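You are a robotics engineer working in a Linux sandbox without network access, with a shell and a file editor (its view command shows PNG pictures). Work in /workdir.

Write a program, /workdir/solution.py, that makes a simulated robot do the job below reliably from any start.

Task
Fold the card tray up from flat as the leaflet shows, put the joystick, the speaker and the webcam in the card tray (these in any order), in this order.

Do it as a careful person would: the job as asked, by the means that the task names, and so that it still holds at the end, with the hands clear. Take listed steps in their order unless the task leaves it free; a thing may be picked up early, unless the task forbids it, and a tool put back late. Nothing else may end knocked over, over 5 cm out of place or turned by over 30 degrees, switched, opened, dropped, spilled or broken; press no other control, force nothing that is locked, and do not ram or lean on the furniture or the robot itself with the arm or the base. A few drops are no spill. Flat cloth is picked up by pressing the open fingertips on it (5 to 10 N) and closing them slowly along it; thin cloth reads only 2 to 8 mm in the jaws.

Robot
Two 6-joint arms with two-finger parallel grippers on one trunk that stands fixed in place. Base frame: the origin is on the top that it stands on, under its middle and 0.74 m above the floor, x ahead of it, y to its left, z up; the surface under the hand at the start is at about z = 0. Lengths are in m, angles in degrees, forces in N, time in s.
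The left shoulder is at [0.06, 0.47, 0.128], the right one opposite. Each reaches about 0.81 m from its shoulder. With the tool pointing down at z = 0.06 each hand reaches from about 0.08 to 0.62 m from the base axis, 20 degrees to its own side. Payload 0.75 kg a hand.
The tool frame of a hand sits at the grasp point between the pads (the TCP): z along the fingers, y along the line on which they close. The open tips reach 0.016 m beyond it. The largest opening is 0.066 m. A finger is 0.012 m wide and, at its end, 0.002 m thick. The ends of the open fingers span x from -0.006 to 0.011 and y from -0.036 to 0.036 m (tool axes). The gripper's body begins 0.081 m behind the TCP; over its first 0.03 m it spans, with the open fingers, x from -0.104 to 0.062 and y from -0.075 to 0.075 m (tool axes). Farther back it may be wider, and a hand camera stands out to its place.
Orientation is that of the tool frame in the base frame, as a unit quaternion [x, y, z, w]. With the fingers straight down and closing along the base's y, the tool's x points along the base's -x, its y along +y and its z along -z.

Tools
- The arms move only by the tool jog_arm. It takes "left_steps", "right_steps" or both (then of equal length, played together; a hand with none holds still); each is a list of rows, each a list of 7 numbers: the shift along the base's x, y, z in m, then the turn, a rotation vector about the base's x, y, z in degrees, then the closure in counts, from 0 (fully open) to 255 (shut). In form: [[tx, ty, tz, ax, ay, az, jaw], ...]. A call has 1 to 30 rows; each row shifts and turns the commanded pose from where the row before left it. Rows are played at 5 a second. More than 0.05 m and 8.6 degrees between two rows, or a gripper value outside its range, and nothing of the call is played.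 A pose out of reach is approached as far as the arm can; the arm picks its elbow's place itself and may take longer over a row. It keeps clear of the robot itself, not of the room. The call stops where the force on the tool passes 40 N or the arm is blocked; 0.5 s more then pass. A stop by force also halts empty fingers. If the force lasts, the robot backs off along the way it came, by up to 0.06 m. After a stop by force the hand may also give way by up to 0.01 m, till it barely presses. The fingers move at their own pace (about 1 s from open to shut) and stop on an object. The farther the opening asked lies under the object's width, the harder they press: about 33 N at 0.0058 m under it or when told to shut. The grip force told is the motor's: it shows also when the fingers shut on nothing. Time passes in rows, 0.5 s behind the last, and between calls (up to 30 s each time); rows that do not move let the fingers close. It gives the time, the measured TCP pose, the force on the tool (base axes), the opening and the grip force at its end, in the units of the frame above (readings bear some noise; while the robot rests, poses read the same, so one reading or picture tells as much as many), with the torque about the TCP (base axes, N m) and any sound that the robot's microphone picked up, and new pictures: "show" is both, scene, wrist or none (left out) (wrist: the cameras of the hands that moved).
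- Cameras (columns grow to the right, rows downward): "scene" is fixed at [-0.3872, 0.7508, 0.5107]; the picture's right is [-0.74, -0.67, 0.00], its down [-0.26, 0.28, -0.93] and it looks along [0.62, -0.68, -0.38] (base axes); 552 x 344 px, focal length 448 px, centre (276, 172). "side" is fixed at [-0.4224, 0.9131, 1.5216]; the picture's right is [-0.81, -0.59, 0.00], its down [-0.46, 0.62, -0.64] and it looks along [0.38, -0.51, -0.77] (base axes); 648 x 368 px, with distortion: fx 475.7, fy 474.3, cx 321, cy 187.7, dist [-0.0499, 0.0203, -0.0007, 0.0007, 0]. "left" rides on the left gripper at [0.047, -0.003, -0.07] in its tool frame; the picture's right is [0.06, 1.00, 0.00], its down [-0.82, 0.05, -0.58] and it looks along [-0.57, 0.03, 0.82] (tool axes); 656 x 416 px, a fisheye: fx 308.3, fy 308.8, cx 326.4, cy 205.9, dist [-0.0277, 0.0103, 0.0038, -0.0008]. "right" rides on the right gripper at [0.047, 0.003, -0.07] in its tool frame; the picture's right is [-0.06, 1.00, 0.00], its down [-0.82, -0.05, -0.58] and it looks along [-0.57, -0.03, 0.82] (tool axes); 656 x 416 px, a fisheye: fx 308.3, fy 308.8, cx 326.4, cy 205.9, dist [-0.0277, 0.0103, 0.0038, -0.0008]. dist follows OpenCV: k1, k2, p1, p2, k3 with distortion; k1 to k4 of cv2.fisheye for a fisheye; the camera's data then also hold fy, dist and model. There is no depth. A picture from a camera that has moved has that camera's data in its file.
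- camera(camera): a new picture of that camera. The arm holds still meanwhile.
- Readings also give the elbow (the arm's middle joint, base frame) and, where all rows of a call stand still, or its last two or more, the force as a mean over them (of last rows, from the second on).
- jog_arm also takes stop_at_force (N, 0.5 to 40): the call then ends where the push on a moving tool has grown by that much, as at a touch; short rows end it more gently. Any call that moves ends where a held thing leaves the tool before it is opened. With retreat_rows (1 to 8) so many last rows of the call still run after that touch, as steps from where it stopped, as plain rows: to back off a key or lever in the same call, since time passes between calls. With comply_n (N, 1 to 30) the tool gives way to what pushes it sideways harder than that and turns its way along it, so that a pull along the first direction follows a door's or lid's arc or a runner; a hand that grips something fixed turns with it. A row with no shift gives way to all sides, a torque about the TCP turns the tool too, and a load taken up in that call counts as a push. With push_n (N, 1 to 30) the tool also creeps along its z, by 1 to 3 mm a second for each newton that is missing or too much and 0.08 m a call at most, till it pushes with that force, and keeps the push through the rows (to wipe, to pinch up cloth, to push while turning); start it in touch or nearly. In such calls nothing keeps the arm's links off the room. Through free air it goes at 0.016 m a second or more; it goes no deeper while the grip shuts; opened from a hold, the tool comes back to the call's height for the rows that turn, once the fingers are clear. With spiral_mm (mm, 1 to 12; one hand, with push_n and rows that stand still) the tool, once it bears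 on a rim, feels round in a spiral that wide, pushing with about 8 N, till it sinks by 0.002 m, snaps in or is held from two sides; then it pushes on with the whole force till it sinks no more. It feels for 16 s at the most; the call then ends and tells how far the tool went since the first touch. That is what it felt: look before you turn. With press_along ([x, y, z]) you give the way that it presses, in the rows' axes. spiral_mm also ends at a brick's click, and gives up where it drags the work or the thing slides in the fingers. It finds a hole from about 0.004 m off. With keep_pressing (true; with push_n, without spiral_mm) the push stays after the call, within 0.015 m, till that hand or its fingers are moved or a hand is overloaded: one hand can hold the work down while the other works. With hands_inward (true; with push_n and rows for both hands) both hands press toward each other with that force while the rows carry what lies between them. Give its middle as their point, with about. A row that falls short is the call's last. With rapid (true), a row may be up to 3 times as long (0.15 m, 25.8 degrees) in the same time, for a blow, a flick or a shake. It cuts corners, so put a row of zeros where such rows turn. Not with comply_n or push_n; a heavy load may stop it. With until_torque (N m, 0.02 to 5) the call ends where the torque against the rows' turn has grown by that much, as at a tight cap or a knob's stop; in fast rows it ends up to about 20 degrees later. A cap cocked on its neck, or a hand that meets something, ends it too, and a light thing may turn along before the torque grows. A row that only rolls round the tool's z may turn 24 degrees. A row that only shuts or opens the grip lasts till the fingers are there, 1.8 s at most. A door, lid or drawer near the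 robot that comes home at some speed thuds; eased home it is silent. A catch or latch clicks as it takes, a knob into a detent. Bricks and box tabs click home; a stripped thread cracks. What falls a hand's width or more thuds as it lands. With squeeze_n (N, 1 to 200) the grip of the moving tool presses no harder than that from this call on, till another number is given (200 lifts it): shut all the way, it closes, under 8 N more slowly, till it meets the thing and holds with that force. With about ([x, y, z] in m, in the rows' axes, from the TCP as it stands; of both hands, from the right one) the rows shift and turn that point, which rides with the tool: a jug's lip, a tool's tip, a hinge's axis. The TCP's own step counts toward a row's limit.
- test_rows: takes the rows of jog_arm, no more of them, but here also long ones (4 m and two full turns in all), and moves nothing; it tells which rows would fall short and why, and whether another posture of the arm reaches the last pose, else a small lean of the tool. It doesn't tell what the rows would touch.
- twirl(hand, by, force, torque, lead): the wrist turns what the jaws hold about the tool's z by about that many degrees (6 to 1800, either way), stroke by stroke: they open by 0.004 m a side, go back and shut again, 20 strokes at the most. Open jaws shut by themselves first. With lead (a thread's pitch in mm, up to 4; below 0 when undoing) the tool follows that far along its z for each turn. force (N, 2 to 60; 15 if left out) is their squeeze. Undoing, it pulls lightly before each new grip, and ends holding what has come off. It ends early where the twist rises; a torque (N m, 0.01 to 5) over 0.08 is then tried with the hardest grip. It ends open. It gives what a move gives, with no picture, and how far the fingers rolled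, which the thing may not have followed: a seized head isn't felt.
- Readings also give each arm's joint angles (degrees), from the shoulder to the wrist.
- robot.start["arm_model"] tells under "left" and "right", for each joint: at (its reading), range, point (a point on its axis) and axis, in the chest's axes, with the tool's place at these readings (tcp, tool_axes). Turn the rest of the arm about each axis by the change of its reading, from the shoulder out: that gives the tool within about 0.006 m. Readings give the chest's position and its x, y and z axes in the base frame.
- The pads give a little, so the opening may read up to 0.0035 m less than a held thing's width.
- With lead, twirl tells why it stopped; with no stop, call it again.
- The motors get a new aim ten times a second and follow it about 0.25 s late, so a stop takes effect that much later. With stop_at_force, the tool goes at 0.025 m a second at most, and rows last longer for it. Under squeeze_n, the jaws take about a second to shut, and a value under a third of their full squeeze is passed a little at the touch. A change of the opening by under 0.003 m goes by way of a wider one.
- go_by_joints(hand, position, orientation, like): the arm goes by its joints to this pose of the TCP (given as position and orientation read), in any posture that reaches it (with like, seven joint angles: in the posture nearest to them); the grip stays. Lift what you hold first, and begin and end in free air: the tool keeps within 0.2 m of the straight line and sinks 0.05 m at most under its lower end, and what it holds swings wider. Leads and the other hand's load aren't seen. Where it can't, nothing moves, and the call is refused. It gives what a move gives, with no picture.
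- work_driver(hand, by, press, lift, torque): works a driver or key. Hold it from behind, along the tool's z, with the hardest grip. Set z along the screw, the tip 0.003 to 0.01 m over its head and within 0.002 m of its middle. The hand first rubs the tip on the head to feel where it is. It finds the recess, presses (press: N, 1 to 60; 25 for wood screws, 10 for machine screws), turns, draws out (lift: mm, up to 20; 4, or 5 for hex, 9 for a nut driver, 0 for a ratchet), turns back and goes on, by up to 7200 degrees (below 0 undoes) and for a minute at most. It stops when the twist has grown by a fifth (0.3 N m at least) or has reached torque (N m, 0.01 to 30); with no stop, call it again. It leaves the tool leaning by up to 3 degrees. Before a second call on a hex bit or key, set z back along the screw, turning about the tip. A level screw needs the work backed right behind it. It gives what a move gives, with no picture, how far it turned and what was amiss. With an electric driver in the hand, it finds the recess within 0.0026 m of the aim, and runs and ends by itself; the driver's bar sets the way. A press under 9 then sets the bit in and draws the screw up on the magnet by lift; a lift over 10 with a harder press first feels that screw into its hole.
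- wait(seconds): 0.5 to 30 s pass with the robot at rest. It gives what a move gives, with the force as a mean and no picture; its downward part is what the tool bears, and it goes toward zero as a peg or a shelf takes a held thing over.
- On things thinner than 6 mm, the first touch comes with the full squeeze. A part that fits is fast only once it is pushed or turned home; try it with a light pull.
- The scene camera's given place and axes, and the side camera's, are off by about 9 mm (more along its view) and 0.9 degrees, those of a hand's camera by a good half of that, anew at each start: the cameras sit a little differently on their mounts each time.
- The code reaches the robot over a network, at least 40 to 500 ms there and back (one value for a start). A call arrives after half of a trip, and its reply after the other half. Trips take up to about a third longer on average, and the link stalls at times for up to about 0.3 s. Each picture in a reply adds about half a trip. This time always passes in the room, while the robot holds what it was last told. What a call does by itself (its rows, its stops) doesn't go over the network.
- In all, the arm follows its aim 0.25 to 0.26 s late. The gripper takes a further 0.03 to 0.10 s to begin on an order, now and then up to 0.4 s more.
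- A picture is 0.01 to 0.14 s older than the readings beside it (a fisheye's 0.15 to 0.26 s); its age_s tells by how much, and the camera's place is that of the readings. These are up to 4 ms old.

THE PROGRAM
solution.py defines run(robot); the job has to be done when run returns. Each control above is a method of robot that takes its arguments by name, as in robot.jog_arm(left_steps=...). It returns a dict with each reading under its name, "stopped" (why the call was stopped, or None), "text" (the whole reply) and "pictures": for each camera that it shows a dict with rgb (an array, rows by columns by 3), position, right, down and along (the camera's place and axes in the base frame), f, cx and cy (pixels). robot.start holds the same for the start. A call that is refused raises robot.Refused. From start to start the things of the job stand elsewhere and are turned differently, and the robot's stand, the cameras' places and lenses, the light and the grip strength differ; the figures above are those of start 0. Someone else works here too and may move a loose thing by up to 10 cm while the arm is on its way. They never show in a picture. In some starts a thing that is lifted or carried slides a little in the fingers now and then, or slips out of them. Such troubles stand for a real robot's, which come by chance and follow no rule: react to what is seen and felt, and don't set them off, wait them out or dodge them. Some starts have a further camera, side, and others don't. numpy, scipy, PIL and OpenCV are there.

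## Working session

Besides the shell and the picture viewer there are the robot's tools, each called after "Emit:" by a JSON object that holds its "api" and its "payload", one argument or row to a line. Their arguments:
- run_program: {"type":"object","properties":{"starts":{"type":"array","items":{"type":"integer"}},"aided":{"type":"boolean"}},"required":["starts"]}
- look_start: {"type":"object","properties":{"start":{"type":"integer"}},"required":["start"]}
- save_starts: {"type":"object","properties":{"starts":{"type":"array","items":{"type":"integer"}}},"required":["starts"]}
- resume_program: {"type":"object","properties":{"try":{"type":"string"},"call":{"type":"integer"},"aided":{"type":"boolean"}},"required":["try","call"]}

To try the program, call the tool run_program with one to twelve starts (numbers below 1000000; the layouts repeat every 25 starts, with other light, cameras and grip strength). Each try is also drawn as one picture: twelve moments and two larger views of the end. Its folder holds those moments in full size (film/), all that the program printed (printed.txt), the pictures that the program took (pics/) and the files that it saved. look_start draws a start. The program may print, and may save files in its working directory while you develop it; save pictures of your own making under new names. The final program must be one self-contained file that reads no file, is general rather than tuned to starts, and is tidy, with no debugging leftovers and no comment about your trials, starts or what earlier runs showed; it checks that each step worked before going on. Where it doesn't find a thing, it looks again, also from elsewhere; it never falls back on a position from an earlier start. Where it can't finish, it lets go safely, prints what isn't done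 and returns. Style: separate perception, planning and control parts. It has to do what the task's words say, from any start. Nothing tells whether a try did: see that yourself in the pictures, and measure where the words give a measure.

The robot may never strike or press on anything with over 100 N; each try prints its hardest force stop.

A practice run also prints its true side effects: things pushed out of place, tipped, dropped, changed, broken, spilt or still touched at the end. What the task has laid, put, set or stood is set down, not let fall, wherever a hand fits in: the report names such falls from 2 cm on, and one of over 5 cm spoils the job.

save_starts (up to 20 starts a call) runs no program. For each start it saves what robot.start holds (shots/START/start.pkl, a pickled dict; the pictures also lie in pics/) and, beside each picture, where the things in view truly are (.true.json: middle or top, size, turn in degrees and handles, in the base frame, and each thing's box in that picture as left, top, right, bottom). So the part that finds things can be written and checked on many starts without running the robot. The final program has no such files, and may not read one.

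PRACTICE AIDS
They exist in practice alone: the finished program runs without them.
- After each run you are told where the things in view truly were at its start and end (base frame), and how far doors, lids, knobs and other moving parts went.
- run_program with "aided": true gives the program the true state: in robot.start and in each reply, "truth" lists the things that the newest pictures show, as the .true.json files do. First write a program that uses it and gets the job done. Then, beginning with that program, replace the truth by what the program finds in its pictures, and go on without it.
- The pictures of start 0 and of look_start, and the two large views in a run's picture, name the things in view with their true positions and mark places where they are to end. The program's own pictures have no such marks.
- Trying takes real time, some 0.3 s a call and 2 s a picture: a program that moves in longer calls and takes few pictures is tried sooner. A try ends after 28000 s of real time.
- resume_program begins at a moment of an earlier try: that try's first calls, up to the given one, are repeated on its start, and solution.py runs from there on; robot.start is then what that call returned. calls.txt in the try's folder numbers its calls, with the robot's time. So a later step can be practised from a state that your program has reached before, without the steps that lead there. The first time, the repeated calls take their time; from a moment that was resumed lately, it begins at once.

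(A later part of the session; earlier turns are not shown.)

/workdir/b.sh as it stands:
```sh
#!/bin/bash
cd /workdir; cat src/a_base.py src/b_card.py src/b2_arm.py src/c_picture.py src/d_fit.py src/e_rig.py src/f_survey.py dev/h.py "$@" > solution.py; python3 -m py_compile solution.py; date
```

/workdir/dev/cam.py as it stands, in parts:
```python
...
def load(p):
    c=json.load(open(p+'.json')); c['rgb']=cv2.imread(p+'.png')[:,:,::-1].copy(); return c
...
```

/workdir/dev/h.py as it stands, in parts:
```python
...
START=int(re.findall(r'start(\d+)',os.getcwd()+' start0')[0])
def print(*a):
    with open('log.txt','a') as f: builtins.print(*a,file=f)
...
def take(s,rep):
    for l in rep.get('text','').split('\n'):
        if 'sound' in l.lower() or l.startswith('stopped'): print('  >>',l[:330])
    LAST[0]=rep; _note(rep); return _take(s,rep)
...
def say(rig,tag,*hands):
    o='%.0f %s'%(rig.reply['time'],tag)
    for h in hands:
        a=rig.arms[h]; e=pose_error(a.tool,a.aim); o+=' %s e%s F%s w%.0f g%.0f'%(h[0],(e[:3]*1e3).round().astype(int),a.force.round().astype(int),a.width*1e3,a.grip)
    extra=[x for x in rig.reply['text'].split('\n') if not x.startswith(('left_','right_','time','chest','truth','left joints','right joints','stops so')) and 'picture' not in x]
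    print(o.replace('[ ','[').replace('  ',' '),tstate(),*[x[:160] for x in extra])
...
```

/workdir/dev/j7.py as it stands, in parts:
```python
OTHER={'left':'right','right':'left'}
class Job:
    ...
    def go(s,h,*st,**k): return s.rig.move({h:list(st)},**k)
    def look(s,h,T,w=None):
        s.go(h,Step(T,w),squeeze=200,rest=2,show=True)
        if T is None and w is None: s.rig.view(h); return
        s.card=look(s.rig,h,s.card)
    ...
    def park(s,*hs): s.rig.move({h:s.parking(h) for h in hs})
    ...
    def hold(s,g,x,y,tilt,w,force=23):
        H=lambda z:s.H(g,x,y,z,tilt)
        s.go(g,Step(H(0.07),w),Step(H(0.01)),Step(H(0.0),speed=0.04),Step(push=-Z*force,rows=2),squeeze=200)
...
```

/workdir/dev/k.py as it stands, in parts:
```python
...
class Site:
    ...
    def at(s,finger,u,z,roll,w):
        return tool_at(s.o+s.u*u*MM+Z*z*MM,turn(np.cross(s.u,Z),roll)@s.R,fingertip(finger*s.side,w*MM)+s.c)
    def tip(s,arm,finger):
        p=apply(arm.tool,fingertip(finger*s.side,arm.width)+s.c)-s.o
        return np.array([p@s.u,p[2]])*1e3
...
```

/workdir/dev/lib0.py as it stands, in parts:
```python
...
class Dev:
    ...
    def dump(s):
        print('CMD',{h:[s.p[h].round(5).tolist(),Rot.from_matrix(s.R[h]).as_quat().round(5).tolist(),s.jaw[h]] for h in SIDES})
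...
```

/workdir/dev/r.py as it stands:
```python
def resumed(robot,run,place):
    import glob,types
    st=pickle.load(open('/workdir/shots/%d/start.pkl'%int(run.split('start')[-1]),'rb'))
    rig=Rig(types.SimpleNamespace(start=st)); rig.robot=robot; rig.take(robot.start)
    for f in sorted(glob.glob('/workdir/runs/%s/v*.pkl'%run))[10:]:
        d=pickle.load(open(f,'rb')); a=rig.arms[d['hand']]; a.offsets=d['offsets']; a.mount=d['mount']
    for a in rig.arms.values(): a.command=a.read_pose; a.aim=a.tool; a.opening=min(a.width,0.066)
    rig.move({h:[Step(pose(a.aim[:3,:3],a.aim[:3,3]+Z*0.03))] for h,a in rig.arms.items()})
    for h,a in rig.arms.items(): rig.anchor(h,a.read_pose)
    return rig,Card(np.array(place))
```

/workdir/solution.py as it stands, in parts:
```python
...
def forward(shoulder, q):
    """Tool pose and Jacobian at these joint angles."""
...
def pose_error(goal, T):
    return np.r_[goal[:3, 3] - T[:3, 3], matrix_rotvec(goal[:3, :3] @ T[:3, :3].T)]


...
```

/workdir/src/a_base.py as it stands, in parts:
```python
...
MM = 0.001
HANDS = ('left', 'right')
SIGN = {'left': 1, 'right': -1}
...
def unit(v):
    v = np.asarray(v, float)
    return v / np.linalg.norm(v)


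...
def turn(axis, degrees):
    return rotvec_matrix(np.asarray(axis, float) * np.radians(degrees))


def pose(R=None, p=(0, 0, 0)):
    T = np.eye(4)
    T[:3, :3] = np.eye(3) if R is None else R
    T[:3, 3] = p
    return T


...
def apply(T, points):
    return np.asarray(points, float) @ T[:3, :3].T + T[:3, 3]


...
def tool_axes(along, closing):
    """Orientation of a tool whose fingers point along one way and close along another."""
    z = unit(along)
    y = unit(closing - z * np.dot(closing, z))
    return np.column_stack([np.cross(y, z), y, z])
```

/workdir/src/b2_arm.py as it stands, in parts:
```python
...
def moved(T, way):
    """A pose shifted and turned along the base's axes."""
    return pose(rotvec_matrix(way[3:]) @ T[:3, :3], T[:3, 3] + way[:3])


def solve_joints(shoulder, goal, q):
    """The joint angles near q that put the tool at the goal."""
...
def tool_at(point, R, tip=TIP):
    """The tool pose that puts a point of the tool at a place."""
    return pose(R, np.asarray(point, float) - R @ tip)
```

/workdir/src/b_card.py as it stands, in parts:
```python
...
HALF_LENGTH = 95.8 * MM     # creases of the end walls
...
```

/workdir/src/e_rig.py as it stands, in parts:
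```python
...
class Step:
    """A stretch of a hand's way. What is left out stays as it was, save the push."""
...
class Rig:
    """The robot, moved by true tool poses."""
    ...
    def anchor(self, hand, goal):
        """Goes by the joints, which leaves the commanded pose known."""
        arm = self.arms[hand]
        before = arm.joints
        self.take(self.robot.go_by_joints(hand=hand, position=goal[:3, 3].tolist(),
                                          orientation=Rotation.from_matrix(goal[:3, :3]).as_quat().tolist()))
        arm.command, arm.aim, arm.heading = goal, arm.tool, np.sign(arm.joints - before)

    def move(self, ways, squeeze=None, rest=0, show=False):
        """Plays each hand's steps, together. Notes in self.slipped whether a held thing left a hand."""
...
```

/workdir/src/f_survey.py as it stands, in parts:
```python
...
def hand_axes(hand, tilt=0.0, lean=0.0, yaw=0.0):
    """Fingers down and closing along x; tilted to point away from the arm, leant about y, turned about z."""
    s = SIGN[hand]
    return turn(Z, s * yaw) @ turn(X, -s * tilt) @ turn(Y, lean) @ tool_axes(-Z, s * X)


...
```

Emit:
{"api": "resume_program", "payload": {
  "try": "022_start12",
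  "call": 108,
  "aided": true
}}

```text
start 12: the program ran to its end; ended at 329 s after 21 calls; force stops 0; side effects: none; picture: runs/025_start12/film.png
truly, at the start (base frame, m): card tray middle [0.182, 0.06, 0.001], turned -87.0 degrees; joystick middle [0.115, -0.256, 0.02], turned -65.0 degrees; card tray inside top [0.186, 0.06, 0.002], turned -87.0 degrees; speaker middle [0.173, -0.229, 0.014], turned -65.0 degrees; webcam middle [0.234, -0.2, 0.018], turned -65.0 degrees; purple plug middle [0.536, 0.501, 0.007], turned 90.0 degrees; purple plug middle [0.536, 0.559, 0.007], turned 90.0 degrees; purple lead middle [0.648, 0.53, 0.003]; kit parts tray middle [0.169, -0.231, 0.006], turned -65.0 degrees; white plug middle [0.536, 0.733, 0.007], turned 90.0 degrees; folding leaflet middle [0.422, 0.121, 0.133], turned -92.0 degrees; yellow lead middle [0.648, 0.646, 0.003]; wiring chart middle [0.286, 0.82, 0.133], turned 90.0 degrees; card tray left back ear middle [0.263, 0.187, 0.001], turned to 0.0 degrees (shut 90.0, open 0.0); card tray left inner wall middle [0.172, 0.23, 0.001], turned to 0.0 degrees (shut 90.0, open 0.0); white plug middle [0.536, 0.791, 0.007], turned 90.0 degrees
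truly, at the end (base frame, m): card tray middle [0.201, 0.132, 0.001], turned -88.0 degrees; joystick middle [0.115, -0.256, 0.02], turned -65.0 degrees; card tray inside top [0.205, 0.132, 0.002], turned -88.0 degrees; speaker middle [0.173, -0.229, 0.014], turned -65.0 degrees; webcam middle [0.234, -0.2, 0.018], turned -65.0 degrees; card tray right inner wall middle [0.205, 0.026, 0.052], turned to 74.6 degrees (shut 90.0, open 0.0); card tray right wall top middle [0.206, 0.006, 0.04], turned to 29.6 degrees (shut 90.0, open 0.0); card tray left back ear middle [0.238, 0.237, 0.026], turned to 70.7 degrees (shut 90.0, open 0.0); card tray right back ear middle [0.244, 0.039, 0.026], turned to 87.4 degrees (shut 90.0, open 0.0); card tray right outer wall middle [0.206, 0.021, 0.019], turned to 50.3 degrees (shut 90.0, open 0.0); card tray left wall top middle [0.196, 0.277, 0.002], turned to 1.0 degrees (shut 90.0, open 0.0); card tray left inner wall middle [0.195, 0.303, 0.003], turned to 0.8 degrees (shut 90.0, open 0.0); card tray left outer wall middle [0.197, 0.251, 0.001], turned to 0.9 degrees (shut 90.0, open 0.0); card tray back wall middle [0.27, 0.135, 0.024], turned to 83.7 degrees (shut 90.0, open 0.0); card tray right front ear middle [0.118, 0.006, 0.001], turned to 0.2 degrees (shut 90.0, open 0.0); card tray front wall middle [0.112, 0.129, 0.001], turned to 0.3 degrees (shut 90.0, open 0.0)
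truly, parts that move: card tray left back ear turns from 90 (shut) to 0 (open) degrees: 0 at the start, 0 to 70.7 on the way, 70.7 at the end; card tray left inner wall turns from 90 (shut) to 0 (open) degrees: 0 at the start, 0 to 0.8 on the way, 0.8 at the end; card tray right inner wall turns from 90 (shut) to 0 (open) degrees: 7.6 at the start, 7.6 to 126.8 on the way, 74.6 at the end; card tray right wall top turns from 90 (shut) to 0 (open) degrees: 1.3 at the start, 1.3 to 56 on the way, 29.6 at the end; card tray right outer wall turns from 90 (shut) to 0 (open) degrees: -0 at the start, -0 to 93.7 on the way, 50.3 at the end; card tray right back ear turns from 90 (shut) to 0 (open) degrees: 88 at the start, 87.4 to 103.8 on the way, 87.4 at the end; card tray left wall top turns from 90 (shut) to 0 (open) degrees: -0.1 at the start, -0.1 to 1 on the way, 1 at the end; card tray left outer wall turns from 90 (shut) to 0 (open) degrees: 0.4 at the start, 0 to 0.9 on the way, 0.9 at the end
```

```bash
cd /workdir && d=$(ls -d runs/* | tail -1); echo $d; cat $d/log.txt | cut -c1-360; ls $d/pics
```

```text
runs/025_start12
[213.2 126.9  -2.7]
294 start r e[0 -2 -1] F[-2 -7 1] w0 g21 (206 130 1 y-4 t0) b=76 lb=70 rb=88 ri=8
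298 a75 r e[0 -3 -2] F[-2 -9 0] w0 g21 (206 130 1 y-4 t0) b=76 lb=70 rb=88 ro=63 rt=11 ri=25
300 b135 r e[1 -1 0] F[-2 -10  1] w31 g0 (206 130 1 y-4 t0) b=76 lb=70 rb=101 ro=93 rt=13 ri=28
301 b165 r e[1 0 2] F[-1 -10  1] w32 g1 (206 131 1 y-4 t0) b=76 lb=70 rb=104 ro=94 rt=24 ri=48
303 b180 r e[1 1 3] F[-2 -10  4] w30 g0 (206 131 1 y-4 t0) b=76 lb=70 rb=95 ro=92 rt=18 ri=71
305 c1 r e[1 2 11] F[-2 -10  9] w27 g0 (206 131 1 y-4 t0) b=77 lb=70 rb=95 ro=92 rt=16 ri=82
306 c2 r e[1 3 7] F[-1 -4 6] w26 g0 (206 131 1 y-4 t0) b=79 lb=70 rb=91 ro=91 rt=21 ri=106
  >> stopped in row 2 (right hand): the held thing left the tool; the commanded pose is now the measured one
310 c3 r e[2 5 15] F[3 12 3] w20 g2 (204 133 1 y-2 t0) b=81 lb=70 rb=91 ro=91 rt=26 ri=117 stopped in row 2 (right hand): the held thing left the tool; the commanded pose is now the measured one
  >> stopped in row 7 (right hand): the held thing left the tool; the commanded pose is now the measured one
314 c4 r e[2 2 10] F[0 5 2] w20 g1 (204 129 1 y-2 t0) b=82 lb=70 rb=90 ro=90 rt=25 ri=126 stopped in row 7 (right hand): the held thing left the tool; the commanded pose is now the measured one
316 clamp r e[1 2 9] F[0 3 1] w6 g12 (203 132 4 y-2 t2) b=83 lb=70 rf=2 rb=90 ro=90 rt=53 ri=127
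318 clamp2 r e[2 1 9] F[-1 -1 1] w5 g27 (204 131 3 y-2 t1) b=83 lb=70 rb=90 ro=91 rt=52 ri=127
320 down r e[2 1 9] F[3 6 17] w5 g27 (204 132 4 y-2 t2) b=83 lb=70 rf=2 rb=90 ro=91 rt=53 ri=126
323 roll r e[2 1 8] F[-3 -13 17] w6 g27 (204 132 1 y-2 t0) b=84 lb=70 rb=90 ro=90 rt=56 ri=124
325 free r e[1 2 1] F[-1 0 -5] w26 g1 (203 122 82 y-2 t2) b=84 lb=71 rb=89 ro=88 rt=39 ri=112
329 end r e[1 3 9] F[-5 -14 -2] w66 g0 (201 132 1 y2 t0) b=84 lb=71 rb=87 ro=50 rt=30 ri=75
142_right.json
142_right.png
146_right.json
146_right.png
165_right.json
165_right.png
```

```bash
cd /workdir && cat > dev/x8.py <<'E'
def flap2(s,h,b):
    rig=s.rig; g=OTHER[h]; sy=SIGN[h]; arm=rig.arms[h]
    site=lambda y=0.1427:Site(s.card,(0,sy*y),Y*sy,tool_axes(-Z,Y))
    s.look(h,site().at(-1,40,70,-20,0),0.0); print(s.card.place*[1e3,1e3,57.3])
    s.hold(g,0,SIGN[g]*0.04,24,0.05)
    S=site(HALF_LENGTH); b=np.radians(b)
    def run(tag,pts):
        s.go(h,*[Step(S.at(-1,u,z,r,w),w*MM,speed=0.04,push=S.u*f[0]+Z*f[1]) for u,z,r,w,f in pts]); say(rig,tag+str(S.tip(arm,-1).round()),h)
    edge=np.array([51.6+46*np.cos(b),46*np.sin(b)]); R=np.hypot(*edge); a0=np.degrees(np.arctan2(edge[1],edge[0]))
    def A(al):
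        t=np.radians(al+a0); r=R-np.interp(al,[0,30,60],[3,2,0])
        return (r*np.cos(t)+3,max(3,r*np.sin(t)-np.interp(al,[0,50,80],[10,14,16])),-28,0,(0,0))
    def back(u,z,roll,gap,f=(0,0)): return (u,z,roll,max(0,(gap-u)/np.cos(np.radians(roll))),f)
    def B(ga,r,roll,gap,f):
        t=np.radians(ga)
        return back(r*np.cos(t)+2*np.sin(t),47.7+r*np.sin(t)-2*np.cos(t),roll,gap,(-f*np.sin(t),f*np.cos(t)))
    run('start',[(108,40,-28,0,(0,0)),(106,3,-28,0,(0,0)),A(0)])
    run('a75',[A(a) for a in list(range(5,31,5))+list(range(35,76,8))]+[(12,68,-28,0,(0,0))])
    run('b120',[B(100,19,-28,6,3),B(120,20,-24,6,6)]); run('b140',[B(140,22,-20,6,6)]); run('b160',[B(160,22,-16,6,6)])
    run('b175',[B(175,18,-12,5,6)])
    run('c1',[back(-18,40,-8,5,(0,-6))]); run('c2',[back(-18,32,-5,4,(0,-6))])
    run('c3',[back(-18,22,-4,3,(0,-4))])
    s.park(g)
    run('c4',[back(-16,14,0,2,(0,-2))])
    s.go(h,Step(S.at(-1,-5.5,13,0,6),0.0,rows=4),squeeze=12,rest=4); say(rig,'clamp',h)
    s.go(h,Step(S.at(-1,-24,13,0,40),0.040,rows=4),squeeze=200,rest=3); say(rig,'open',h)
    s.go(h,Step(S.at(-1,-24,80,0,40),speed=0.06)); say(rig,'free',h)
    s.look(h,pose(hand_axes(h,10),apply(s.card.frame,(0,sy*0.06,0.12))),0.066); say(rig,'end',h)
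@guarded
def run(robot):
    rig,card=resumed(robot,'022_start12',(0.213,0.128,-0.055)); j=Job(rig,card)
    flap2(j,'right',10)
E
sed -i "s/if not x.startswith(('left_'/if not x.startswith(('stopped','left_'/" dev/h.py; sed -i "s/print('  >>',l\[:330\])/print('  >>',l[:90])/" dev/h.py
./b.sh dev/k.py dev/j7.py dev/r.py dev/x8.py
```

```text
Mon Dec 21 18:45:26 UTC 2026
```

Emit:
{"api": "resume_program", "payload": {
  "try": "022_start12",
  "call": 108,
  "aided": true
}}

```text
start 12: the program ran to its end; ended at 324 s after 20 calls; force stops 0; side effects: none; picture: runs/026_start12/film.png
truly, at the start (base frame, m): card tray middle [0.182, 0.06, 0.001], turned -87.0 degrees; joystick middle [0.115, -0.256, 0.02], turned -65.0 degrees; card tray inside top [0.186, 0.06, 0.002], turned -87.0 degrees; speaker middle [0.173, -0.229, 0.014], turned -65.0 degrees; webcam middle [0.234, -0.2, 0.018], turned -65.0 degrees; purple plug middle [0.536, 0.501, 0.007], turned 90.0 degrees; purple plug middle [0.536, 0.559, 0.007], turned 90.0 degrees; purple lead middle [0.648, 0.53, 0.003]; kit parts tray middle [0.169, -0.231, 0.006], turned -65.0 degrees; white plug middle [0.536, 0.733, 0.007], turned 90.0 degrees; folding leaflet middle [0.422, 0.121, 0.133], turned -92.0 degrees; yellow lead middle [0.648, 0.646, 0.003]; wiring chart middle [0.286, 0.82, 0.133], turned 90.0 degrees; card tray left back ear middle [0.263, 0.187, 0.001], turned to 0.0 degrees (shut 90.0, open 0.0); card tray left inner wall middle [0.172, 0.23, 0.001], turned to 0.0 degrees (shut 90.0, open 0.0); white plug middle [0.536, 0.791, 0.007], turned 90.0 degrees
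truly, at the end (base frame, m): card tray middle [0.205, 0.131, 0.001], turned -93.0 degrees; joystick middle [0.115, -0.256, 0.02], turned -65.0 degrees; card tray inside top [0.209, 0.131, 0.002], turned -93.0 degrees; speaker middle [0.173, -0.229, 0.014], turned -65.0 degrees; webcam middle [0.234, -0.2, 0.018], turned -65.0 degrees; card tray right back ear middle [0.243, 0.034, 0.03], turned to 88.0 degrees (shut 90.0, open 0.0); card tray left back ear middle [0.256, 0.232, 0.029], turned to 69.6 degrees (shut 90.0, open 0.0); card tray right outer wall middle [0.198, 0.012, 0.001], turned to 0.2 degrees (shut 90.0, open 0.0); card tray left wall top middle [0.214, 0.276, 0.001], turned to -0.1 degrees (shut 90.0, open 0.0); card tray left inner wall middle [0.216, 0.301, 0.001], turned to -0.0 degrees (shut 90.0, open 0.0); card tray back wall middle [0.277, 0.127, 0.024], turned to 75.8 degrees (shut 90.0, open 0.0); card tray left outer wall middle [0.212, 0.25, 0.001], turned to 0.3 degrees (shut 90.0, open 0.0); card tray right wall top middle [0.197, -0.014, 0.001], turned to 1.2 degrees (shut 90.0, open 0.0); card tray right inner wall middle [0.195, -0.039, 0.005], turned to 8.2 degrees (shut 90.0, open 0.0); card tray right front ear middle [0.11, 0.014, 0.001], turned to 0.2 degrees (shut 90.0, open 0.0); card tray front wall middle [0.116, 0.136, 0.001], turned to 0.3 degrees (shut 90.0, open 0.0)
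truly, parts that move: card tray left back ear turns from 90 (shut) to 0 (open) degrees: 0 at the start, 0 to 69.6 on the way, 69.6 at the end; card tray left inner wall turns from 90 (shut) to 0 (open) degrees: 0 at the start, 0 to 0 on the way, -0 at the end; card tray right inner wall turns from 90 (shut) to 0 (open) degrees: 7.6 at the start, 7.6 to 8.2 on the way, 8.2 at the end; card tray right wall top turns from 90 (shut) to 0 (open) degrees: 1.3 at the start, 1.2 to 1.3 on the way, 1.2 at the end; card tray right outer wall turns from 90 (shut) to 0 (open) degrees: -0 at the start, -0 to 0.2 on the way, 0.2 at the end; card tray right back ear turns from 90 (shut) to 0 (open) degrees: 88 at the start, 87.9 to 88 on the way, 88 at the end; card tray left wall top turns from 90 (shut) to 0 (open) degrees: -0.1 at the start, -0.1 to -0.1 on the way, -0.1 at the end; card tray left outer wall turns from 90 (shut) to 0 (open) degrees: 0.4 at the start, 0.3 to 0.4 on the way, 0.3 at the end
```

```bash
cd /workdir && d=$(ls -d runs/* | tail -1); echo $d; cat $d/log.txt | cut -c1-260
```

```text
runs/026_start12
[213.  126.9  -2.6]
294 start[98. 3.] r e[1 -2 0] F[-3 -6 1] w0 g20 (206 130 1 y-4 t0) b=76 lb=70 rb=88 ri=8
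299 a75[15. 65.] r e[-1 -2 -3] F[-3 -8 1] w0 g20 (206 131 1 y-4 t0) b=76 lb=70 rb=88 ri=8
300 b120[-10. 64.] r e[-1 1 -3] F[-2 -10 -1] w16 g0 (206 131 1 y-4 t0) b=76 lb=70 rb=88 ri=8
302 b140[-14. 56.] r e[-1 -1 -7] F[-2 -10  0] w23 g0 (206 131 1 y-4 t0) b=76 lb=70 rb=88 ri=8
303 b160[-15. 46.] r e[-2 -4 -10] F[-3 -10  0] w27 g0 (206 131 1 y-4 t0) b=76 lb=70 rb=88 ri=8
304 b175[-11. 39.] r e[-1 -6 -11] F[-3 -10 -1] w23 g0 (206 131 1 y-4 t0) b=76 lb=70 rb=88 ri=8
306 c1[-11. 29.] r e[-1 -7 -11] F[-3 -11  0] w23 g0 (206 131 1 y-4 t0) b=76 lb=70 rb=88 ri=8
307 c2[-11. 20.] r e[-1 -6 -11] F[-2 -12  0] w22 g0 (206 131 1 y-4 t0) b=76 lb=70 rb=88 ri=8
309 c3[-12. 13.] r e[-1 -6 -9] F[-3 -12  0] w21 g0 (206 131 1 y-4 t0) b=76 lb=70 rb=88 ri=8
313 c4[-13.  8.] r e[0 -3 -6] F[-2 -13 -1] w18 g0 (205 132 1 y-3 t0) b=76 lb=70 rb=88 ri=8
315 clamp r e[0 0 -9] F[4 12 0] w0 g15 (205 131 1 y-3 t0) b=76 lb=70 rb=88 ri=8
318 open r e[0 -2 -7] F[-1 -7 0] w40 g0 (205 131 1 y-3 t0) b=76 lb=70 rb=88 ri=8
320 free r e[ 0 -2 -10] F[0 1 -4] w40 g0 (205 131 1 y-3 t0) b=76 lb=70 rb=88 ri=8
324 end r e[-1 -1 -9] F[-4 -9 -3] w66 g0 (205 131 1 y-3 t0) b=76 lb=70 rb=88 ri=8
```

```bash
cd /workdir && cat > dev/x9.py <<'E'
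@guarded
def run(robot):
    rig=Rig(robot); rng=np.random.default_rng(START); data=[]
    for a in rig.arms.values(): a.aim=a.tool
    away=lambda h:pose(hand_axes(h),(0.25,SIGN[h]*0.4,0.2))
    rig.move({h:[Step(away(h))] for h in HANDS})
    for h in HANDS:
        rig.anchor(h,away(h)); a=rig.arms[h]
        def rec(tag):
            data.append(dict(hand=h,tag=tag,q=a.joints.copy(),cmd=solve_joints(a.shoulder,a.command,a.joints),aim=solve_joints(a.shoulder,a.aim,a.joints),heading=a.heading.copy(),force=a.force.copy(),shoulder=a.shoulder))
        for k in range(16):
            y=rng.uniform(-0.08,0.2)*SIGN[h]; x=rng.uniform(0.15,0.2); tilt=rng.uniform(0,40)
            R=hand_axes(h,tilt) if k%2 else turn(X,-SIGN[h]*rng.uniform(-25,30))@tool_axes(-Z,Y)
            T=tool_at((x,y,rng.uniform(0.05,0.1)),R)
            try: solve_joints(a.shoulder,T,a.joints)
            except Failure: continue
            rig.move({h:[Step(T,speed=0.15)]},rest=1); rec('far')
            for d,sp in ((-Z,0.05),(rng.normal(size=3),0.04),(Z,0.08)):
                T=moved(T,np.r_[unit(d)*rng.uniform(0.01,0.02),rng.normal(size=3)*0.03]); rig.move({h:[Step(T,speed=sp)]},rest=1); rec('near')
            pickle.dump(data,open('lag.pkl','wb'))
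        rig.move({h:[Step(away(h))]})
E
./b.sh dev/x9.py
```

```text
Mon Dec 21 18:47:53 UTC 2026
```

Emit:
{"api": "run_program", "payload": {
  "starts": [0,6,15]
}}

```text
start 0: the program ran to its end; ended at 247 s after 129 calls; force stops 0; side effects: none; picture: runs/027_start0/film.png
truly, at the start (base frame, m): card tray middle [0.133, 0.041, 0.001], turned -94.0 degrees; joystick middle [0.126, -0.238, 0.02], turned -110.0 degrees; card tray inside top [0.137, 0.041, 0.002], turned -94.0 degrees; speaker middle [0.186, -0.26, 0.014], turned -110.0 degrees; webcam middle [0.25, -0.283, 0.018], turned -110.0 degrees; purple plug middle [0.536, 0.501, 0.007], turned 90.0 degrees; purple plug middle [0.536, 0.559, 0.007], turned 90.0 degrees; yellow plug middle [0.538, 0.617, 0.007], turned 90.0 degrees; kit parts tray middle [0.182, -0.258, 0.006], turned -110.0 degrees; yellow plug middle [0.538, 0.675, 0.007], turned 90.0 degrees; purple lead middle [0.648, 0.53, 0.003]; white plug middle [0.536, 0.733, 0.007], turned 90.0 degrees; yellow lead middle [0.648, 0.646, 0.003]; wiring chart middle [0.286, 0.82, 0.133], turned 90.0 degrees; white plug middle [0.536, 0.791, 0.007], turned 90.0 degrees; folding leaflet middle [0.412, 0.075, 0.133], turned -95.0 degrees
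truly, at the end (base frame, m): card tray middle [0.133, 0.041, 0.001], turned -94.0 degrees; joystick middle [0.126, -0.238, 0.02], turned -110.0 degrees; card tray inside top [0.137, 0.041, 0.002], turned -94.0 degrees; speaker middle [0.186, -0.26, 0.014], turned -110.0 degrees; webcam middle [0.25, -0.283, 0.018], turned -110.0 degrees; kit parts tray middle [0.182, -0.258, 0.006], turned -110.0 degrees; card tray left inner wall middle [0.145, 0.212, 0.001], turned to 0.0 degrees (shut 90.0, open 0.0); card tray left wall top middle [0.143, 0.186, 0.001], turned to 0.0 degrees (shut 90.0, open 0.0); card tray left back ear middle [0.23, 0.157, 0.001], turned to 0.0 degrees (shut 90.0, open 0.0); card tray left outer wall middle [0.142, 0.161, 0.001], turned to 0.0 degrees (shut 90.0, open 0.0); purple plug middle [0.536, 0.501, 0.007], turned 90.0 degrees; card tray left front ear middle [0.054, 0.17, 0.001], turned to 0.0 degrees (shut 90.0, open 0.0); card tray right inner wall middle [0.121, -0.129, 0.001], turned to 0.0 degrees (shut 90.0, open 0.0); folding leaflet middle [0.412, 0.075, 0.133], turned -95.0 degrees; card tray right back ear middle [0.212, -0.087, 0.001], turned to 0.0 degrees (shut 90.0, open 0.0); purple plug middle [0.536, 0.559, 0.007], turned 90.0 degrees
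truly, parts that move: card tray left inner wall turns from 90 (shut) to 0 (open) degrees: 0 at the start, 0 to 0 on the way, 0 at the end; card tray left wall top turns from 90 (shut) to 0 (open) degrees: 0 at the start, 0 to 0 on the way, 0 at the end; card tray left back ear turns from 90 (shut) to 0 (open) degrees: 0 at the start, 0 to 0 on the way, 0 at the end; card tray left outer wall turns from 90 (shut) to 0 (open) degrees: 0 at the start, 0 to 0 on the way, 0 at the end; card tray left front ear turns from 90 (shut) to 0 (open) degrees: 0 at the start, 0 to 0 on the way, 0 at the end; card tray right inner wall turns from 90 (shut) to 0 (open) degrees: 0 at the start, 0 to 0 on the way, 0 at the end; card tray right back ear turns from 90 (shut) to 0 (open) degrees: 0 at the start, 0 to 0 on the way, 0 at the end; card tray back wall turns from 90 (shut) to 0 (open) degrees: 0 at the start, 0 to 0 on the way, 0 at the end

start 6: the program ran to its end; ended at 240 s after 133 calls; force stops 0; side effects: none; picture: runs/027_start6/film.png
truly, at the start (base frame, m): card tray middle [0.133, 0.105, 0.001], turned -91.0 degrees; joystick middle [0.131, -0.198, 0.02], turned -171.0 degrees; card tray inside top [0.137, 0.105, 0.002], turned -91.0 degrees; speaker middle [0.14, -0.261, 0.014], turned -171.0 degrees; webcam middle [0.151, -0.328, 0.018], turned -171.0 degrees; purple plug middle [0.536, 0.501, 0.007], turned 90.0 degrees; purple plug middle [0.536, 0.559, 0.007], turned 90.0 degrees; yellow plug middle [0.538, 0.617, 0.007], turned 90.0 degrees; purple lead middle [0.648, 0.53, 0.003]; card tray left back ear middle [0.223, 0.226, 0.001], turned to 0.0 degrees (shut 90.0, open 0.0); yellow lead middle [0.648, 0.646, 0.003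]; card tray left inner wall middle [0.135, 0.276, 0.001], turned to 0.0 degrees (shut 90.0, open 0.0); folding leaflet middle [0.414, 0.103, 0.133], turned -103.0 degrees; wiring chart middle [0.286, 0.82, 0.133], turned 90.0 degrees; card tray left wall top middle [0.135, 0.251, 0.001], turned to 0.0 degrees (shut 90.0, open 0.0); white plug middle [0.536, 0.791, 0.007], turned 90.0 degrees
truly, at the end (base frame, m): card tray middle [0.133, 0.105, 0.001], turned -91.0 degrees; joystick middle [0.131, -0.198, 0.02], turned -171.0 degrees; card tray inside top [0.137, 0.105, 0.002], turned -91.0 degrees; speaker middle [0.14, -0.261, 0.014], turned -171.0 degrees; webcam middle [0.151, -0.328, 0.018], turned -171.0 degrees; card tray left inner wall middle [0.135, 0.276, 0.001], turned to 0.0 degrees (shut 90.0, open 0.0); card tray left back ear middle [0.223, 0.226, 0.001], turned to 0.0 degrees (shut 90.0, open 0.0); kit parts tray middle [0.14, -0.257, 0.006], turned -171.0 degrees; card tray left wall top middle [0.135, 0.251, 0.001], turned to 0.0 degrees (shut 90.0, open 0.0); card tray left outer wall middle [0.134, 0.225, 0.001], turned to 0.0 degrees (shut 90.0, open 0.0); card tray left front ear middle [0.046, 0.229, 0.001], turned to 0.0 degrees (shut 90.0, open 0.0); folding leaflet middle [0.414, 0.103, 0.133], turned -103.0 degrees; card tray back wall middle [0.222, 0.104, 0.001], turned to 0.0 degrees (shut 90.0, open 0.0); purple plug middle [0.536, 0.501, 0.007], turned 90.0 degrees; purple plug middle [0.536, 0.559, 0.007], turned 90.0 degrees; card tray front wall middle [0.043, 0.107, 0.001], turned to 0.0 degrees (shut 90.0, open 0.0)
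truly, parts that move: card tray left back ear turns from 90 (shut) to 0 (open) degrees: 0 at the start, 0 to 0 on the way, 0 at the end; card tray left inner wall turns from 90 (shut) to 0 (open) degrees: 0 at the start, 0 to 0 on the way, 0 at the end; card tray left wall top turns from 90 (shut) to 0 (open) degrees: 0 at the start, 0 to 0 on the way, 0 at the end; card tray left outer wall turns from 90 (shut) to 0 (open) degrees: 0 at the start, 0 to 0 on the way, 0 at the end; card tray left front ear turns from 90 (shut) to 0 (open) degrees: 0 at the start, 0 to 0 on the way, 0 at the end; card tray back wall turns from 90 (shut) to 0 (open) degrees: 0 at the start, 0 to 0 on the way, 0 at the end; card tray front wall turns from 90 (shut) to 0 (open) degrees: 0 at the start, 0 to 0 on the way, 0 at the end; card tray right outer wall turns from 90 (shut) to 0 (open) degrees: 0 at the start, 0 to 0 on the way, 0 at the end

start 15: the program ran to its end; ended at 246 s after 129 calls; force stops 0; side effects: none; picture: runs/027_start15/film.png
truly, at the start (base frame, m): card tray middle [0.137, -0.043, 0.001], turned -93.0 degrees; joystick middle [0.287, -0.361, 0.02], turned 87.0 degrees; card tray inside top [0.141, -0.043, 0.002], turned -93.0 degrees; speaker middle [0.223, -0.357, 0.014], turned 87.0 degrees; webcam middle [0.155, -0.353, 0.018], turned 87.0 degrees; purple plug middle [0.536, 0.459, 0.007], turned 90.0 degrees; yellow plug middle [0.538, 0.517, 0.007], turned 90.0 degrees; purple plug middle [0.536, 0.401, 0.007], turned 90.0 degrees; kit parts tray middle [0.227, -0.357, 0.006], turned 87.0 degrees; yellow plug middle [0.538, 0.575, 0.007], turned 90.0 degrees; wiring chart middle [0.286, 0.72, 0.133], turned 90.0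 degrees; white plug middle [0.536, 0.633, 0.007], turned 90.0 degrees; purple lead middle [0.648, 0.43, 0.003]; white plug middle [0.536, 0.691, 0.007], turned 90.0 degrees; yellow lead middle [0.648, 0.546, 0.003]; folding leaflet middle [0.414, -0.068, 0.133], turned -89.0 degrees
truly, at the end (base frame, m): card tray middle [0.137, -0.043, 0.001], turned -93.0 degrees; joystick middle [0.287, -0.361, 0.02], turned 87.0 degrees; card tray inside top [0.141, -0.043, 0.002], turned -93.0 degrees; speaker middle [0.223, -0.357, 0.014], turned 87.0 degrees; webcam middle [0.155, -0.353, 0.018], turned 87.0 degrees; kit parts tray middle [0.227, -0.357, 0.006], turned 87.0 degrees; card tray right inner wall middle [0.127, -0.213, 0.001], turned to 0.0 degrees (shut 90.0, open 0.0); card tray right back ear middle [0.217, -0.17, 0.001], turned to 0.0 degrees (shut 90.0, open 0.0); card tray right wall top middle [0.128, -0.188, 0.001], turned to 0.0 degrees (shut 90.0, open 0.0); card tray right outer wall middle [0.13, -0.162, 0.001], turned to 0.0 degrees (shut 90.0, open 0.0); wiring chart middle [0.286, 0.72, 0.133], turned 90.0 degrees; purple plug middle [0.536, 0.401, 0.007], turned 90.0 degrees; purple plug middle [0.536, 0.459, 0.007], turned 90.0 degrees; card tray left inner wall middle [0.147, 0.128, 0.001], turned to 0.0 degrees (shut 90.0, open 0.0); yellow plug middle [0.538, 0.517, 0.007], turned 90.0 degrees; card tray right front ear middle [0.042, -0.16, 0.001], turned to 0.0 degrees (shut 90.0, open 0.0)
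truly, parts that move: card tray right inner wall turns from 90 (shut) to 0 (open) degrees: 0 at the start, 0 to 0 on the way, 0 at the end; card tray right back ear turns from 90 (shut) to 0 (open) degrees: 0 at the start, 0 to 0 on the way, 0 at the end; card tray right wall top turns from 90 (shut) to 0 (open) degrees: 0 at the start, 0 to 0 on the way, 0 at the end; card tray right outer wall turns from 90 (shut) to 0 (open) degrees: 0 at the start, 0 to 0 on the way, 0 at the end; card tray left inner wall turns from 90 (shut) to 0 (open) degrees: 0 at the start, 0 to 0 on the way, 0 at the end; card tray right front ear turns from 90 (shut) to 0 (open) degrees: 0 at the start, 0 to 0 on the way, 0 at the end; card tray left wall top turns from 90 (shut) to 0 (open) degrees: 0 at the start, 0 to 0 on the way, 0 at the end; card tray left back ear turns from 90 (shut) to 0 (open) degrees: 0 at the start, 0 to 0 on the way, 0 at the end
```

```bash
cd /workdir && cat runs/027*/log.txt | cut -c1-260; ls runs/027*/lag.pkl
```

```text
runs/027_start0/lag.pkl
runs/027_start15/lag.pkl
runs/027_start6/lag.pkl
cat: 'runs/027*/log.txt': No such file or directory
```

```bash
cd /workdir && cat > tmp/lag.py <<'E'
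import sys; sys.path.insert(0,'/workdir')
from solution import *
from builtins import print
import matplotlib; matplotlib.use('Agg'); import matplotlib.pyplot as plt
E
python3 -c "import matplotlib" ; cat > tmp/lag.py <<'E'
import sys,glob; sys.path.insert(0,'/workdir')
from solution import *
from builtins import print
np.set_printoptions(precision=2,suppress=True)
img=np.full((3*260,6*230,3),255,np.uint8)
for r,f in enumerate(sorted(glob.glob('/workdir/runs/027*/lag.pkl'))):
  D=pickle.load(open(f,'rb'))
  for h in HANDS:
    d=[x for x in D if x['hand']==h]; q=np.array([x['q'] for x in d]); lag=np.degrees([x['cmd']-x['q'] for x in d])
    dq=np.degrees(np.diff(q,axis=0,prepend=q[:1]+1))
    err=np.array([pose_error(forward(x['shoulder'],x['q'])[0],forward(x['shoulder'],x['aim'])[0])[:3] for x in d])*1e3
    print(f[-18:],h,'err mean',err.mean(0),'sd',err.std(0))
    for i,x in enumerate(d):
        T,J=forward(x['shoulder'],x['q']); c=T[:3,3]-T[:3,2]*0.12
        Jc=J[:3]+np.cross(J[3:].T,c-T[:3,3]).T; g=Jc[2]
        for j in range(6):
            u=g[j] if j in(1,2,4) else np.degrees(q[i,j])/400
            cv2.circle(img,(int(j*230+115+u*180),int(r*260+130-lag[i,j]*70)),2,((200,0,0) if dq[i,j]>0.05 else (0,0,200) if dq[i,j]<-0.05 else (0,160,0)),-1 if h=='left' else 1)
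  for j in range(6):
    cv2.line(img,(j*230,r*260+130),(j*230+230,r*260+130),(0,0,0)); cv2.line(img,(j*230+115,r*260),(j*230+115,r*260+260),(180,180,180)); cv2.line(img,(j*230,r*260+200),(j*230+230,r*260+200),(200,200,200))
cv2.imwrite('/workdir/tmp/lag.png',img)
E
python3 tmp/lag.py
```

```text
027_start0/lag.pkl left err mean [-0.54  0.97 -2.95] sd [1.04 1.   3.17]
027_start0/lag.pkl right err mean [-0.19 -1.16 -2.25] sd [0.89 1.01 2.92]
27_start15/lag.pkl left err mean [-0.02  1.99 -3.79] sd [0.53 0.95 2.9 ]
27_start15/lag.pkl right err mean [ 0.39 -2.06 -2.73] sd [0.64 0.94 2.22]
027_start6/lag.pkl left err mean [ 0.03  1.25 -1.41] sd [1.13 0.99 2.17]
027_start6/lag.pkl right err mean [-0.28 -1.8  -1.89] sd [0.85 1.01 3.21]Traceback (most recent call last):
  File "<string>", line 1, in <module>
    import matplotlib
ModuleNotFoundError: No module named 'matplotlib'
```

View /workdir/tmp/lag.png

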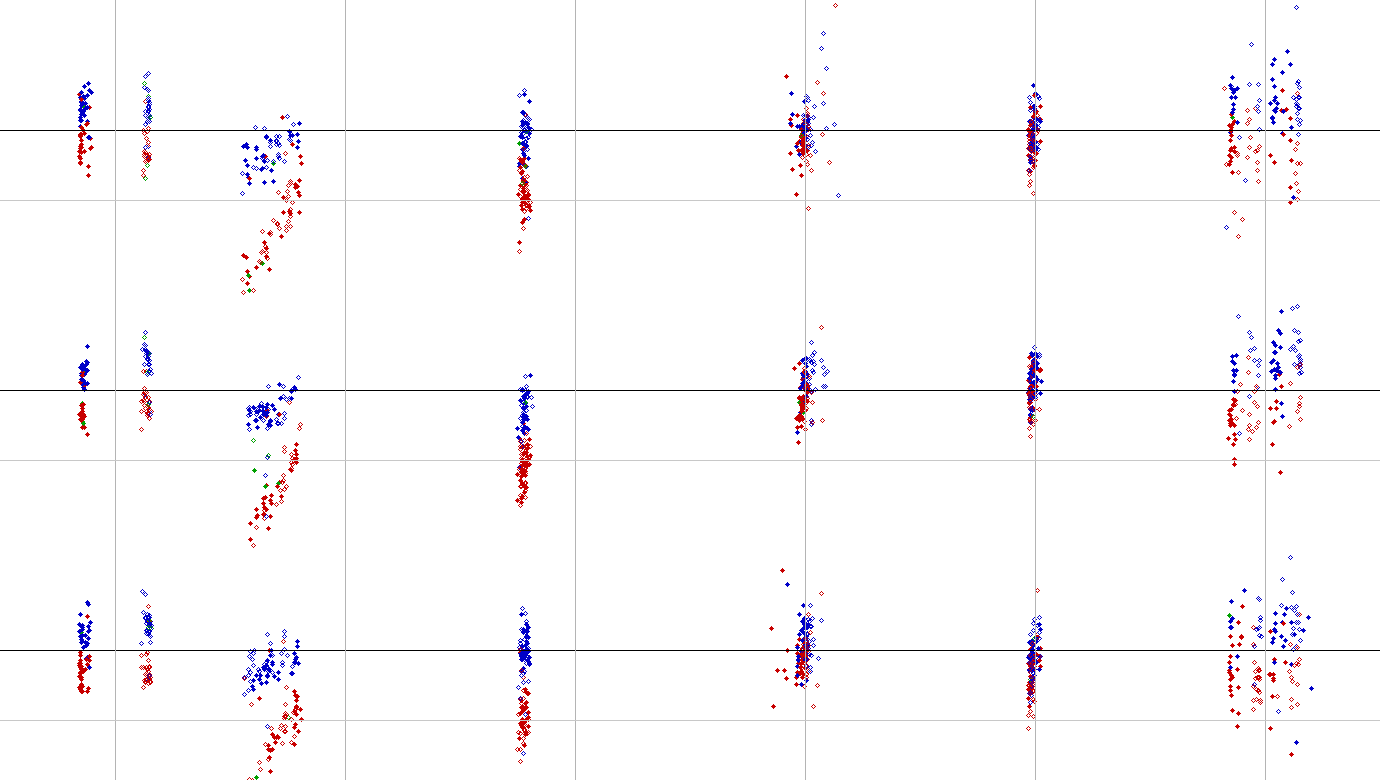

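```bash
cd /workdir && cat > tmp/lag2.py <<'E'
import sys,glob; sys.path.insert(0,'/workdir')
from solution import *
from builtins import print
np.set_printoptions(precision=2,suppress=True)
ALL=[]
for f in sorted(glob.glob('/workdir/runs/027*/lag.pkl')):
  D=pickle.load(open(f,'rb'))
  for h in HANDS:
    d=[x for x in D if x['hand']==h]; q=np.array([x['q'] for x in d]); lag=np.degrees([x['cmd']-x['q'] for x in d]); H=np.array([x['heading'] for x in d])
    G=[]
    for x in d:
        T,J=forward(x['shoulder'],x['q']); c=T[:3,3]-T[:3,2]*0.12
        G.append((J[:3]+np.cross(J[3:].T,c-T[:3,3]).T)[2])
    G=np.array(G); o=''; res=np.zeros_like(lag)
    for j in range(6):
        A=[np.ones(len(d)),H[:,j]]
        if j in(1,): A=[np.ones(len(d)),H[:,j],G[:,j]+.4,(G[:,j]+.4)*H[:,j]]
        if j==4: A+=[G[:,j]]
        A=np.array(A).T; c=np.linalg.lstsq(A,lag[:,j],rcond=None)[0]; res[:,j]=lag[:,j]-A@c; o+=' %s %.2f |'%(c,res[:,j].std())
    e=np.array([forward(x['shoulder'],x['q'])[1][:3]@np.radians(r) for x,r in zip(d,res)])*1e3
    print(h[0],o,e.std(0),G[:,2].mean().round(2))
    ALL.append((res,lag,H,q))
res,lag,H,q=ALL[1]
print(np.c_[res,H][4:24])
print(np.corrcoef(np.vstack([a[0] for a in ALL]).T))
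E
python3 tmp/lag2.py
```

```text
l  [0.05 0.28] 0.18 | [-0.89  0.59  2.97 -1.52] 0.20 | [-0.52  0.35] 0.29 | [-0.05  0.12] 0.23 | [-0.    0.09  4.73] 0.26 | [0.11 0.29] 0.36 | [0.95 0.9  1.23] -0.28
r  [0.01 0.36] 0.17 | [-0.89  0.61  3.31 -1.35] 0.19 | [-0.42  0.47] 0.25 | [0.05 0.13] 0.45 | [-0.07  0.11  5.39] 0.25 | [-0.03  0.37] 0.51 | [0.9  0.91 1.1 ] -0.28
l  [-0.06  0.32] 0.11 | [-0.86  0.61  2.54 -1.05] 0.16 | [-0.74  0.4 ] 0.23 | [-0.05  0.12] 0.23 | [0.12 0.06 3.87] 0.20 | [-0.05  0.4 ] 0.29 | [0.53 0.76 1.26] -0.28
r  [0.13 0.33] 0.15 | [-0.88  0.6   3.06 -1.95] 0.21 | [-0.64  0.45] 0.24 | [0.03 0.2 ] 0.25 | [0.04 0.13 6.99] 0.24 | [0.12 0.37] 0.32 | [0.79 0.93 1.32] -0.28
l  [-0.05  0.28] 0.19 | [-0.86  0.58  2.79 -1.43] 0.16 | [-0.46  0.49] 0.20 | [-0.    0.15] 0.30 | [-0.11  0.09  4.64] 0.18 | [-0.07  0.3 ] 0.41 | [1.01 0.86 0.98] -0.28
r  [0.03 0.35] 0.15 | [-0.72  0.61  2.87 -1.29] 0.20 | [-0.56  0.46] 0.33 | [0.04 0.16] 0.25 | [-0.11  0.07 13.9 ] 0.29 | [-0.02  0.4 ] 0.33 | [0.98 0.94 1.82] -0.29
[[-0.04 -0.13  0.16  0.05 -0.23 -0.19 -1.    1.   -1.    1.    1.    1.  ]
 [-0.1   0.03 -0.34  0.24  0.39 -0.23 -1.    1.    1.    1.   -1.   -1.  ]
 [-0.08  0.03 -0.06  0.14 -0.03 -0.    1.    1.   -1.   -1.    1.    1.  ]
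 [-0.16  0.05 -0.11  0.29 -0.   -0.36  1.   -1.   -1.   -1.    1.   -1.  ]
 [-0.01  0.3  -0.23 -0.26  0.13  0.14 -1.   -1.    1.    1.   -1.   -1.  ]
 [ 0.33 -0.03  0.02 -0.37  0.04  0.49 -1.    1.   -1.    1.    1.   -1.  ]
 [ 0.25 -0.23  0.13 -0.29  0.09  0.32  1.   -1.   -1.   -1.    1.    1.  ]
 [ 0.29  0.14 -0.12 -0.18 -0.02  0.55 -1.   -1.   -1.    1.    1.   -1.  ]
 [-0.04  0.07 -0.01 -0.14  0.2   0.12  1.    1.   -1.   -1.   -1.    1.  ]
 [ 0.44  0.1   0.16 -1.04 -0.22  1.41  1.    1.    1.   -1.   -1.    1.  ]
 [ 0.17 -0.18  0.21  0.39 -0.12 -0.4  -1.    1.   -1.   -1.    1.    1.  ]
 [-0.06  0.19 -0.53  0.3   0.59 -0.49 -1.   -1.   -1.    1.    1.   -1.  ]
 [-0.02 -0.16  0.15  0.99  0.1  -0.88 -1.    0.11  1.    1.    1.   -1.  ]
 [-0.16 -0.16 -0.17 -0.16  0.23  0.06 -1.    1.    1.    1.   -1.   -1.  ]
 [ 0.21  0.14 -0.38 -1.11  0.02  1.    1.    1.   -1.    1.   -1.   -1.  ]
 [ 0.32  0.03 -0.07  1.86 -0.43 -1.73 -1.   -1.    1.   -1.    1.    1.  ]
 [ 0.12  0.08 -0.23 -0.09  0.03  0.35 -1.    1.   -1.    1.    1.    1.  ]
 [ 0.03  0.12 -0.32 -0.31  0.31 -0.02  1.    1.    1.   -1.   -1.    1.  ]
 [-0.03  0.08  0.21 -0.1  -0.42 -0.08 -1.   -1.   -1.    1.    1.   -1.  ]
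 [ 0.12  0.06 -0.19 -0.17  0.34  0.21 -1.   -1.   -1.    1.    1.   -1.  ]]
[[ 1.    0.12  0.02 -0.48 -0.08  0.69]
 [ 0.12  1.   -0.49 -0.05  0.1   0.09]
 [ 0.02 -0.49  1.   -0.01 -0.69  0.  ]
 [-0.48 -0.05 -0.01  1.    0.02 -0.85]
 [-0.08  0.1  -0.69  0.02  1.   -0.03]
 [ 0.69  0.09  0.   -0.85 -0.03  1.  ]]
```

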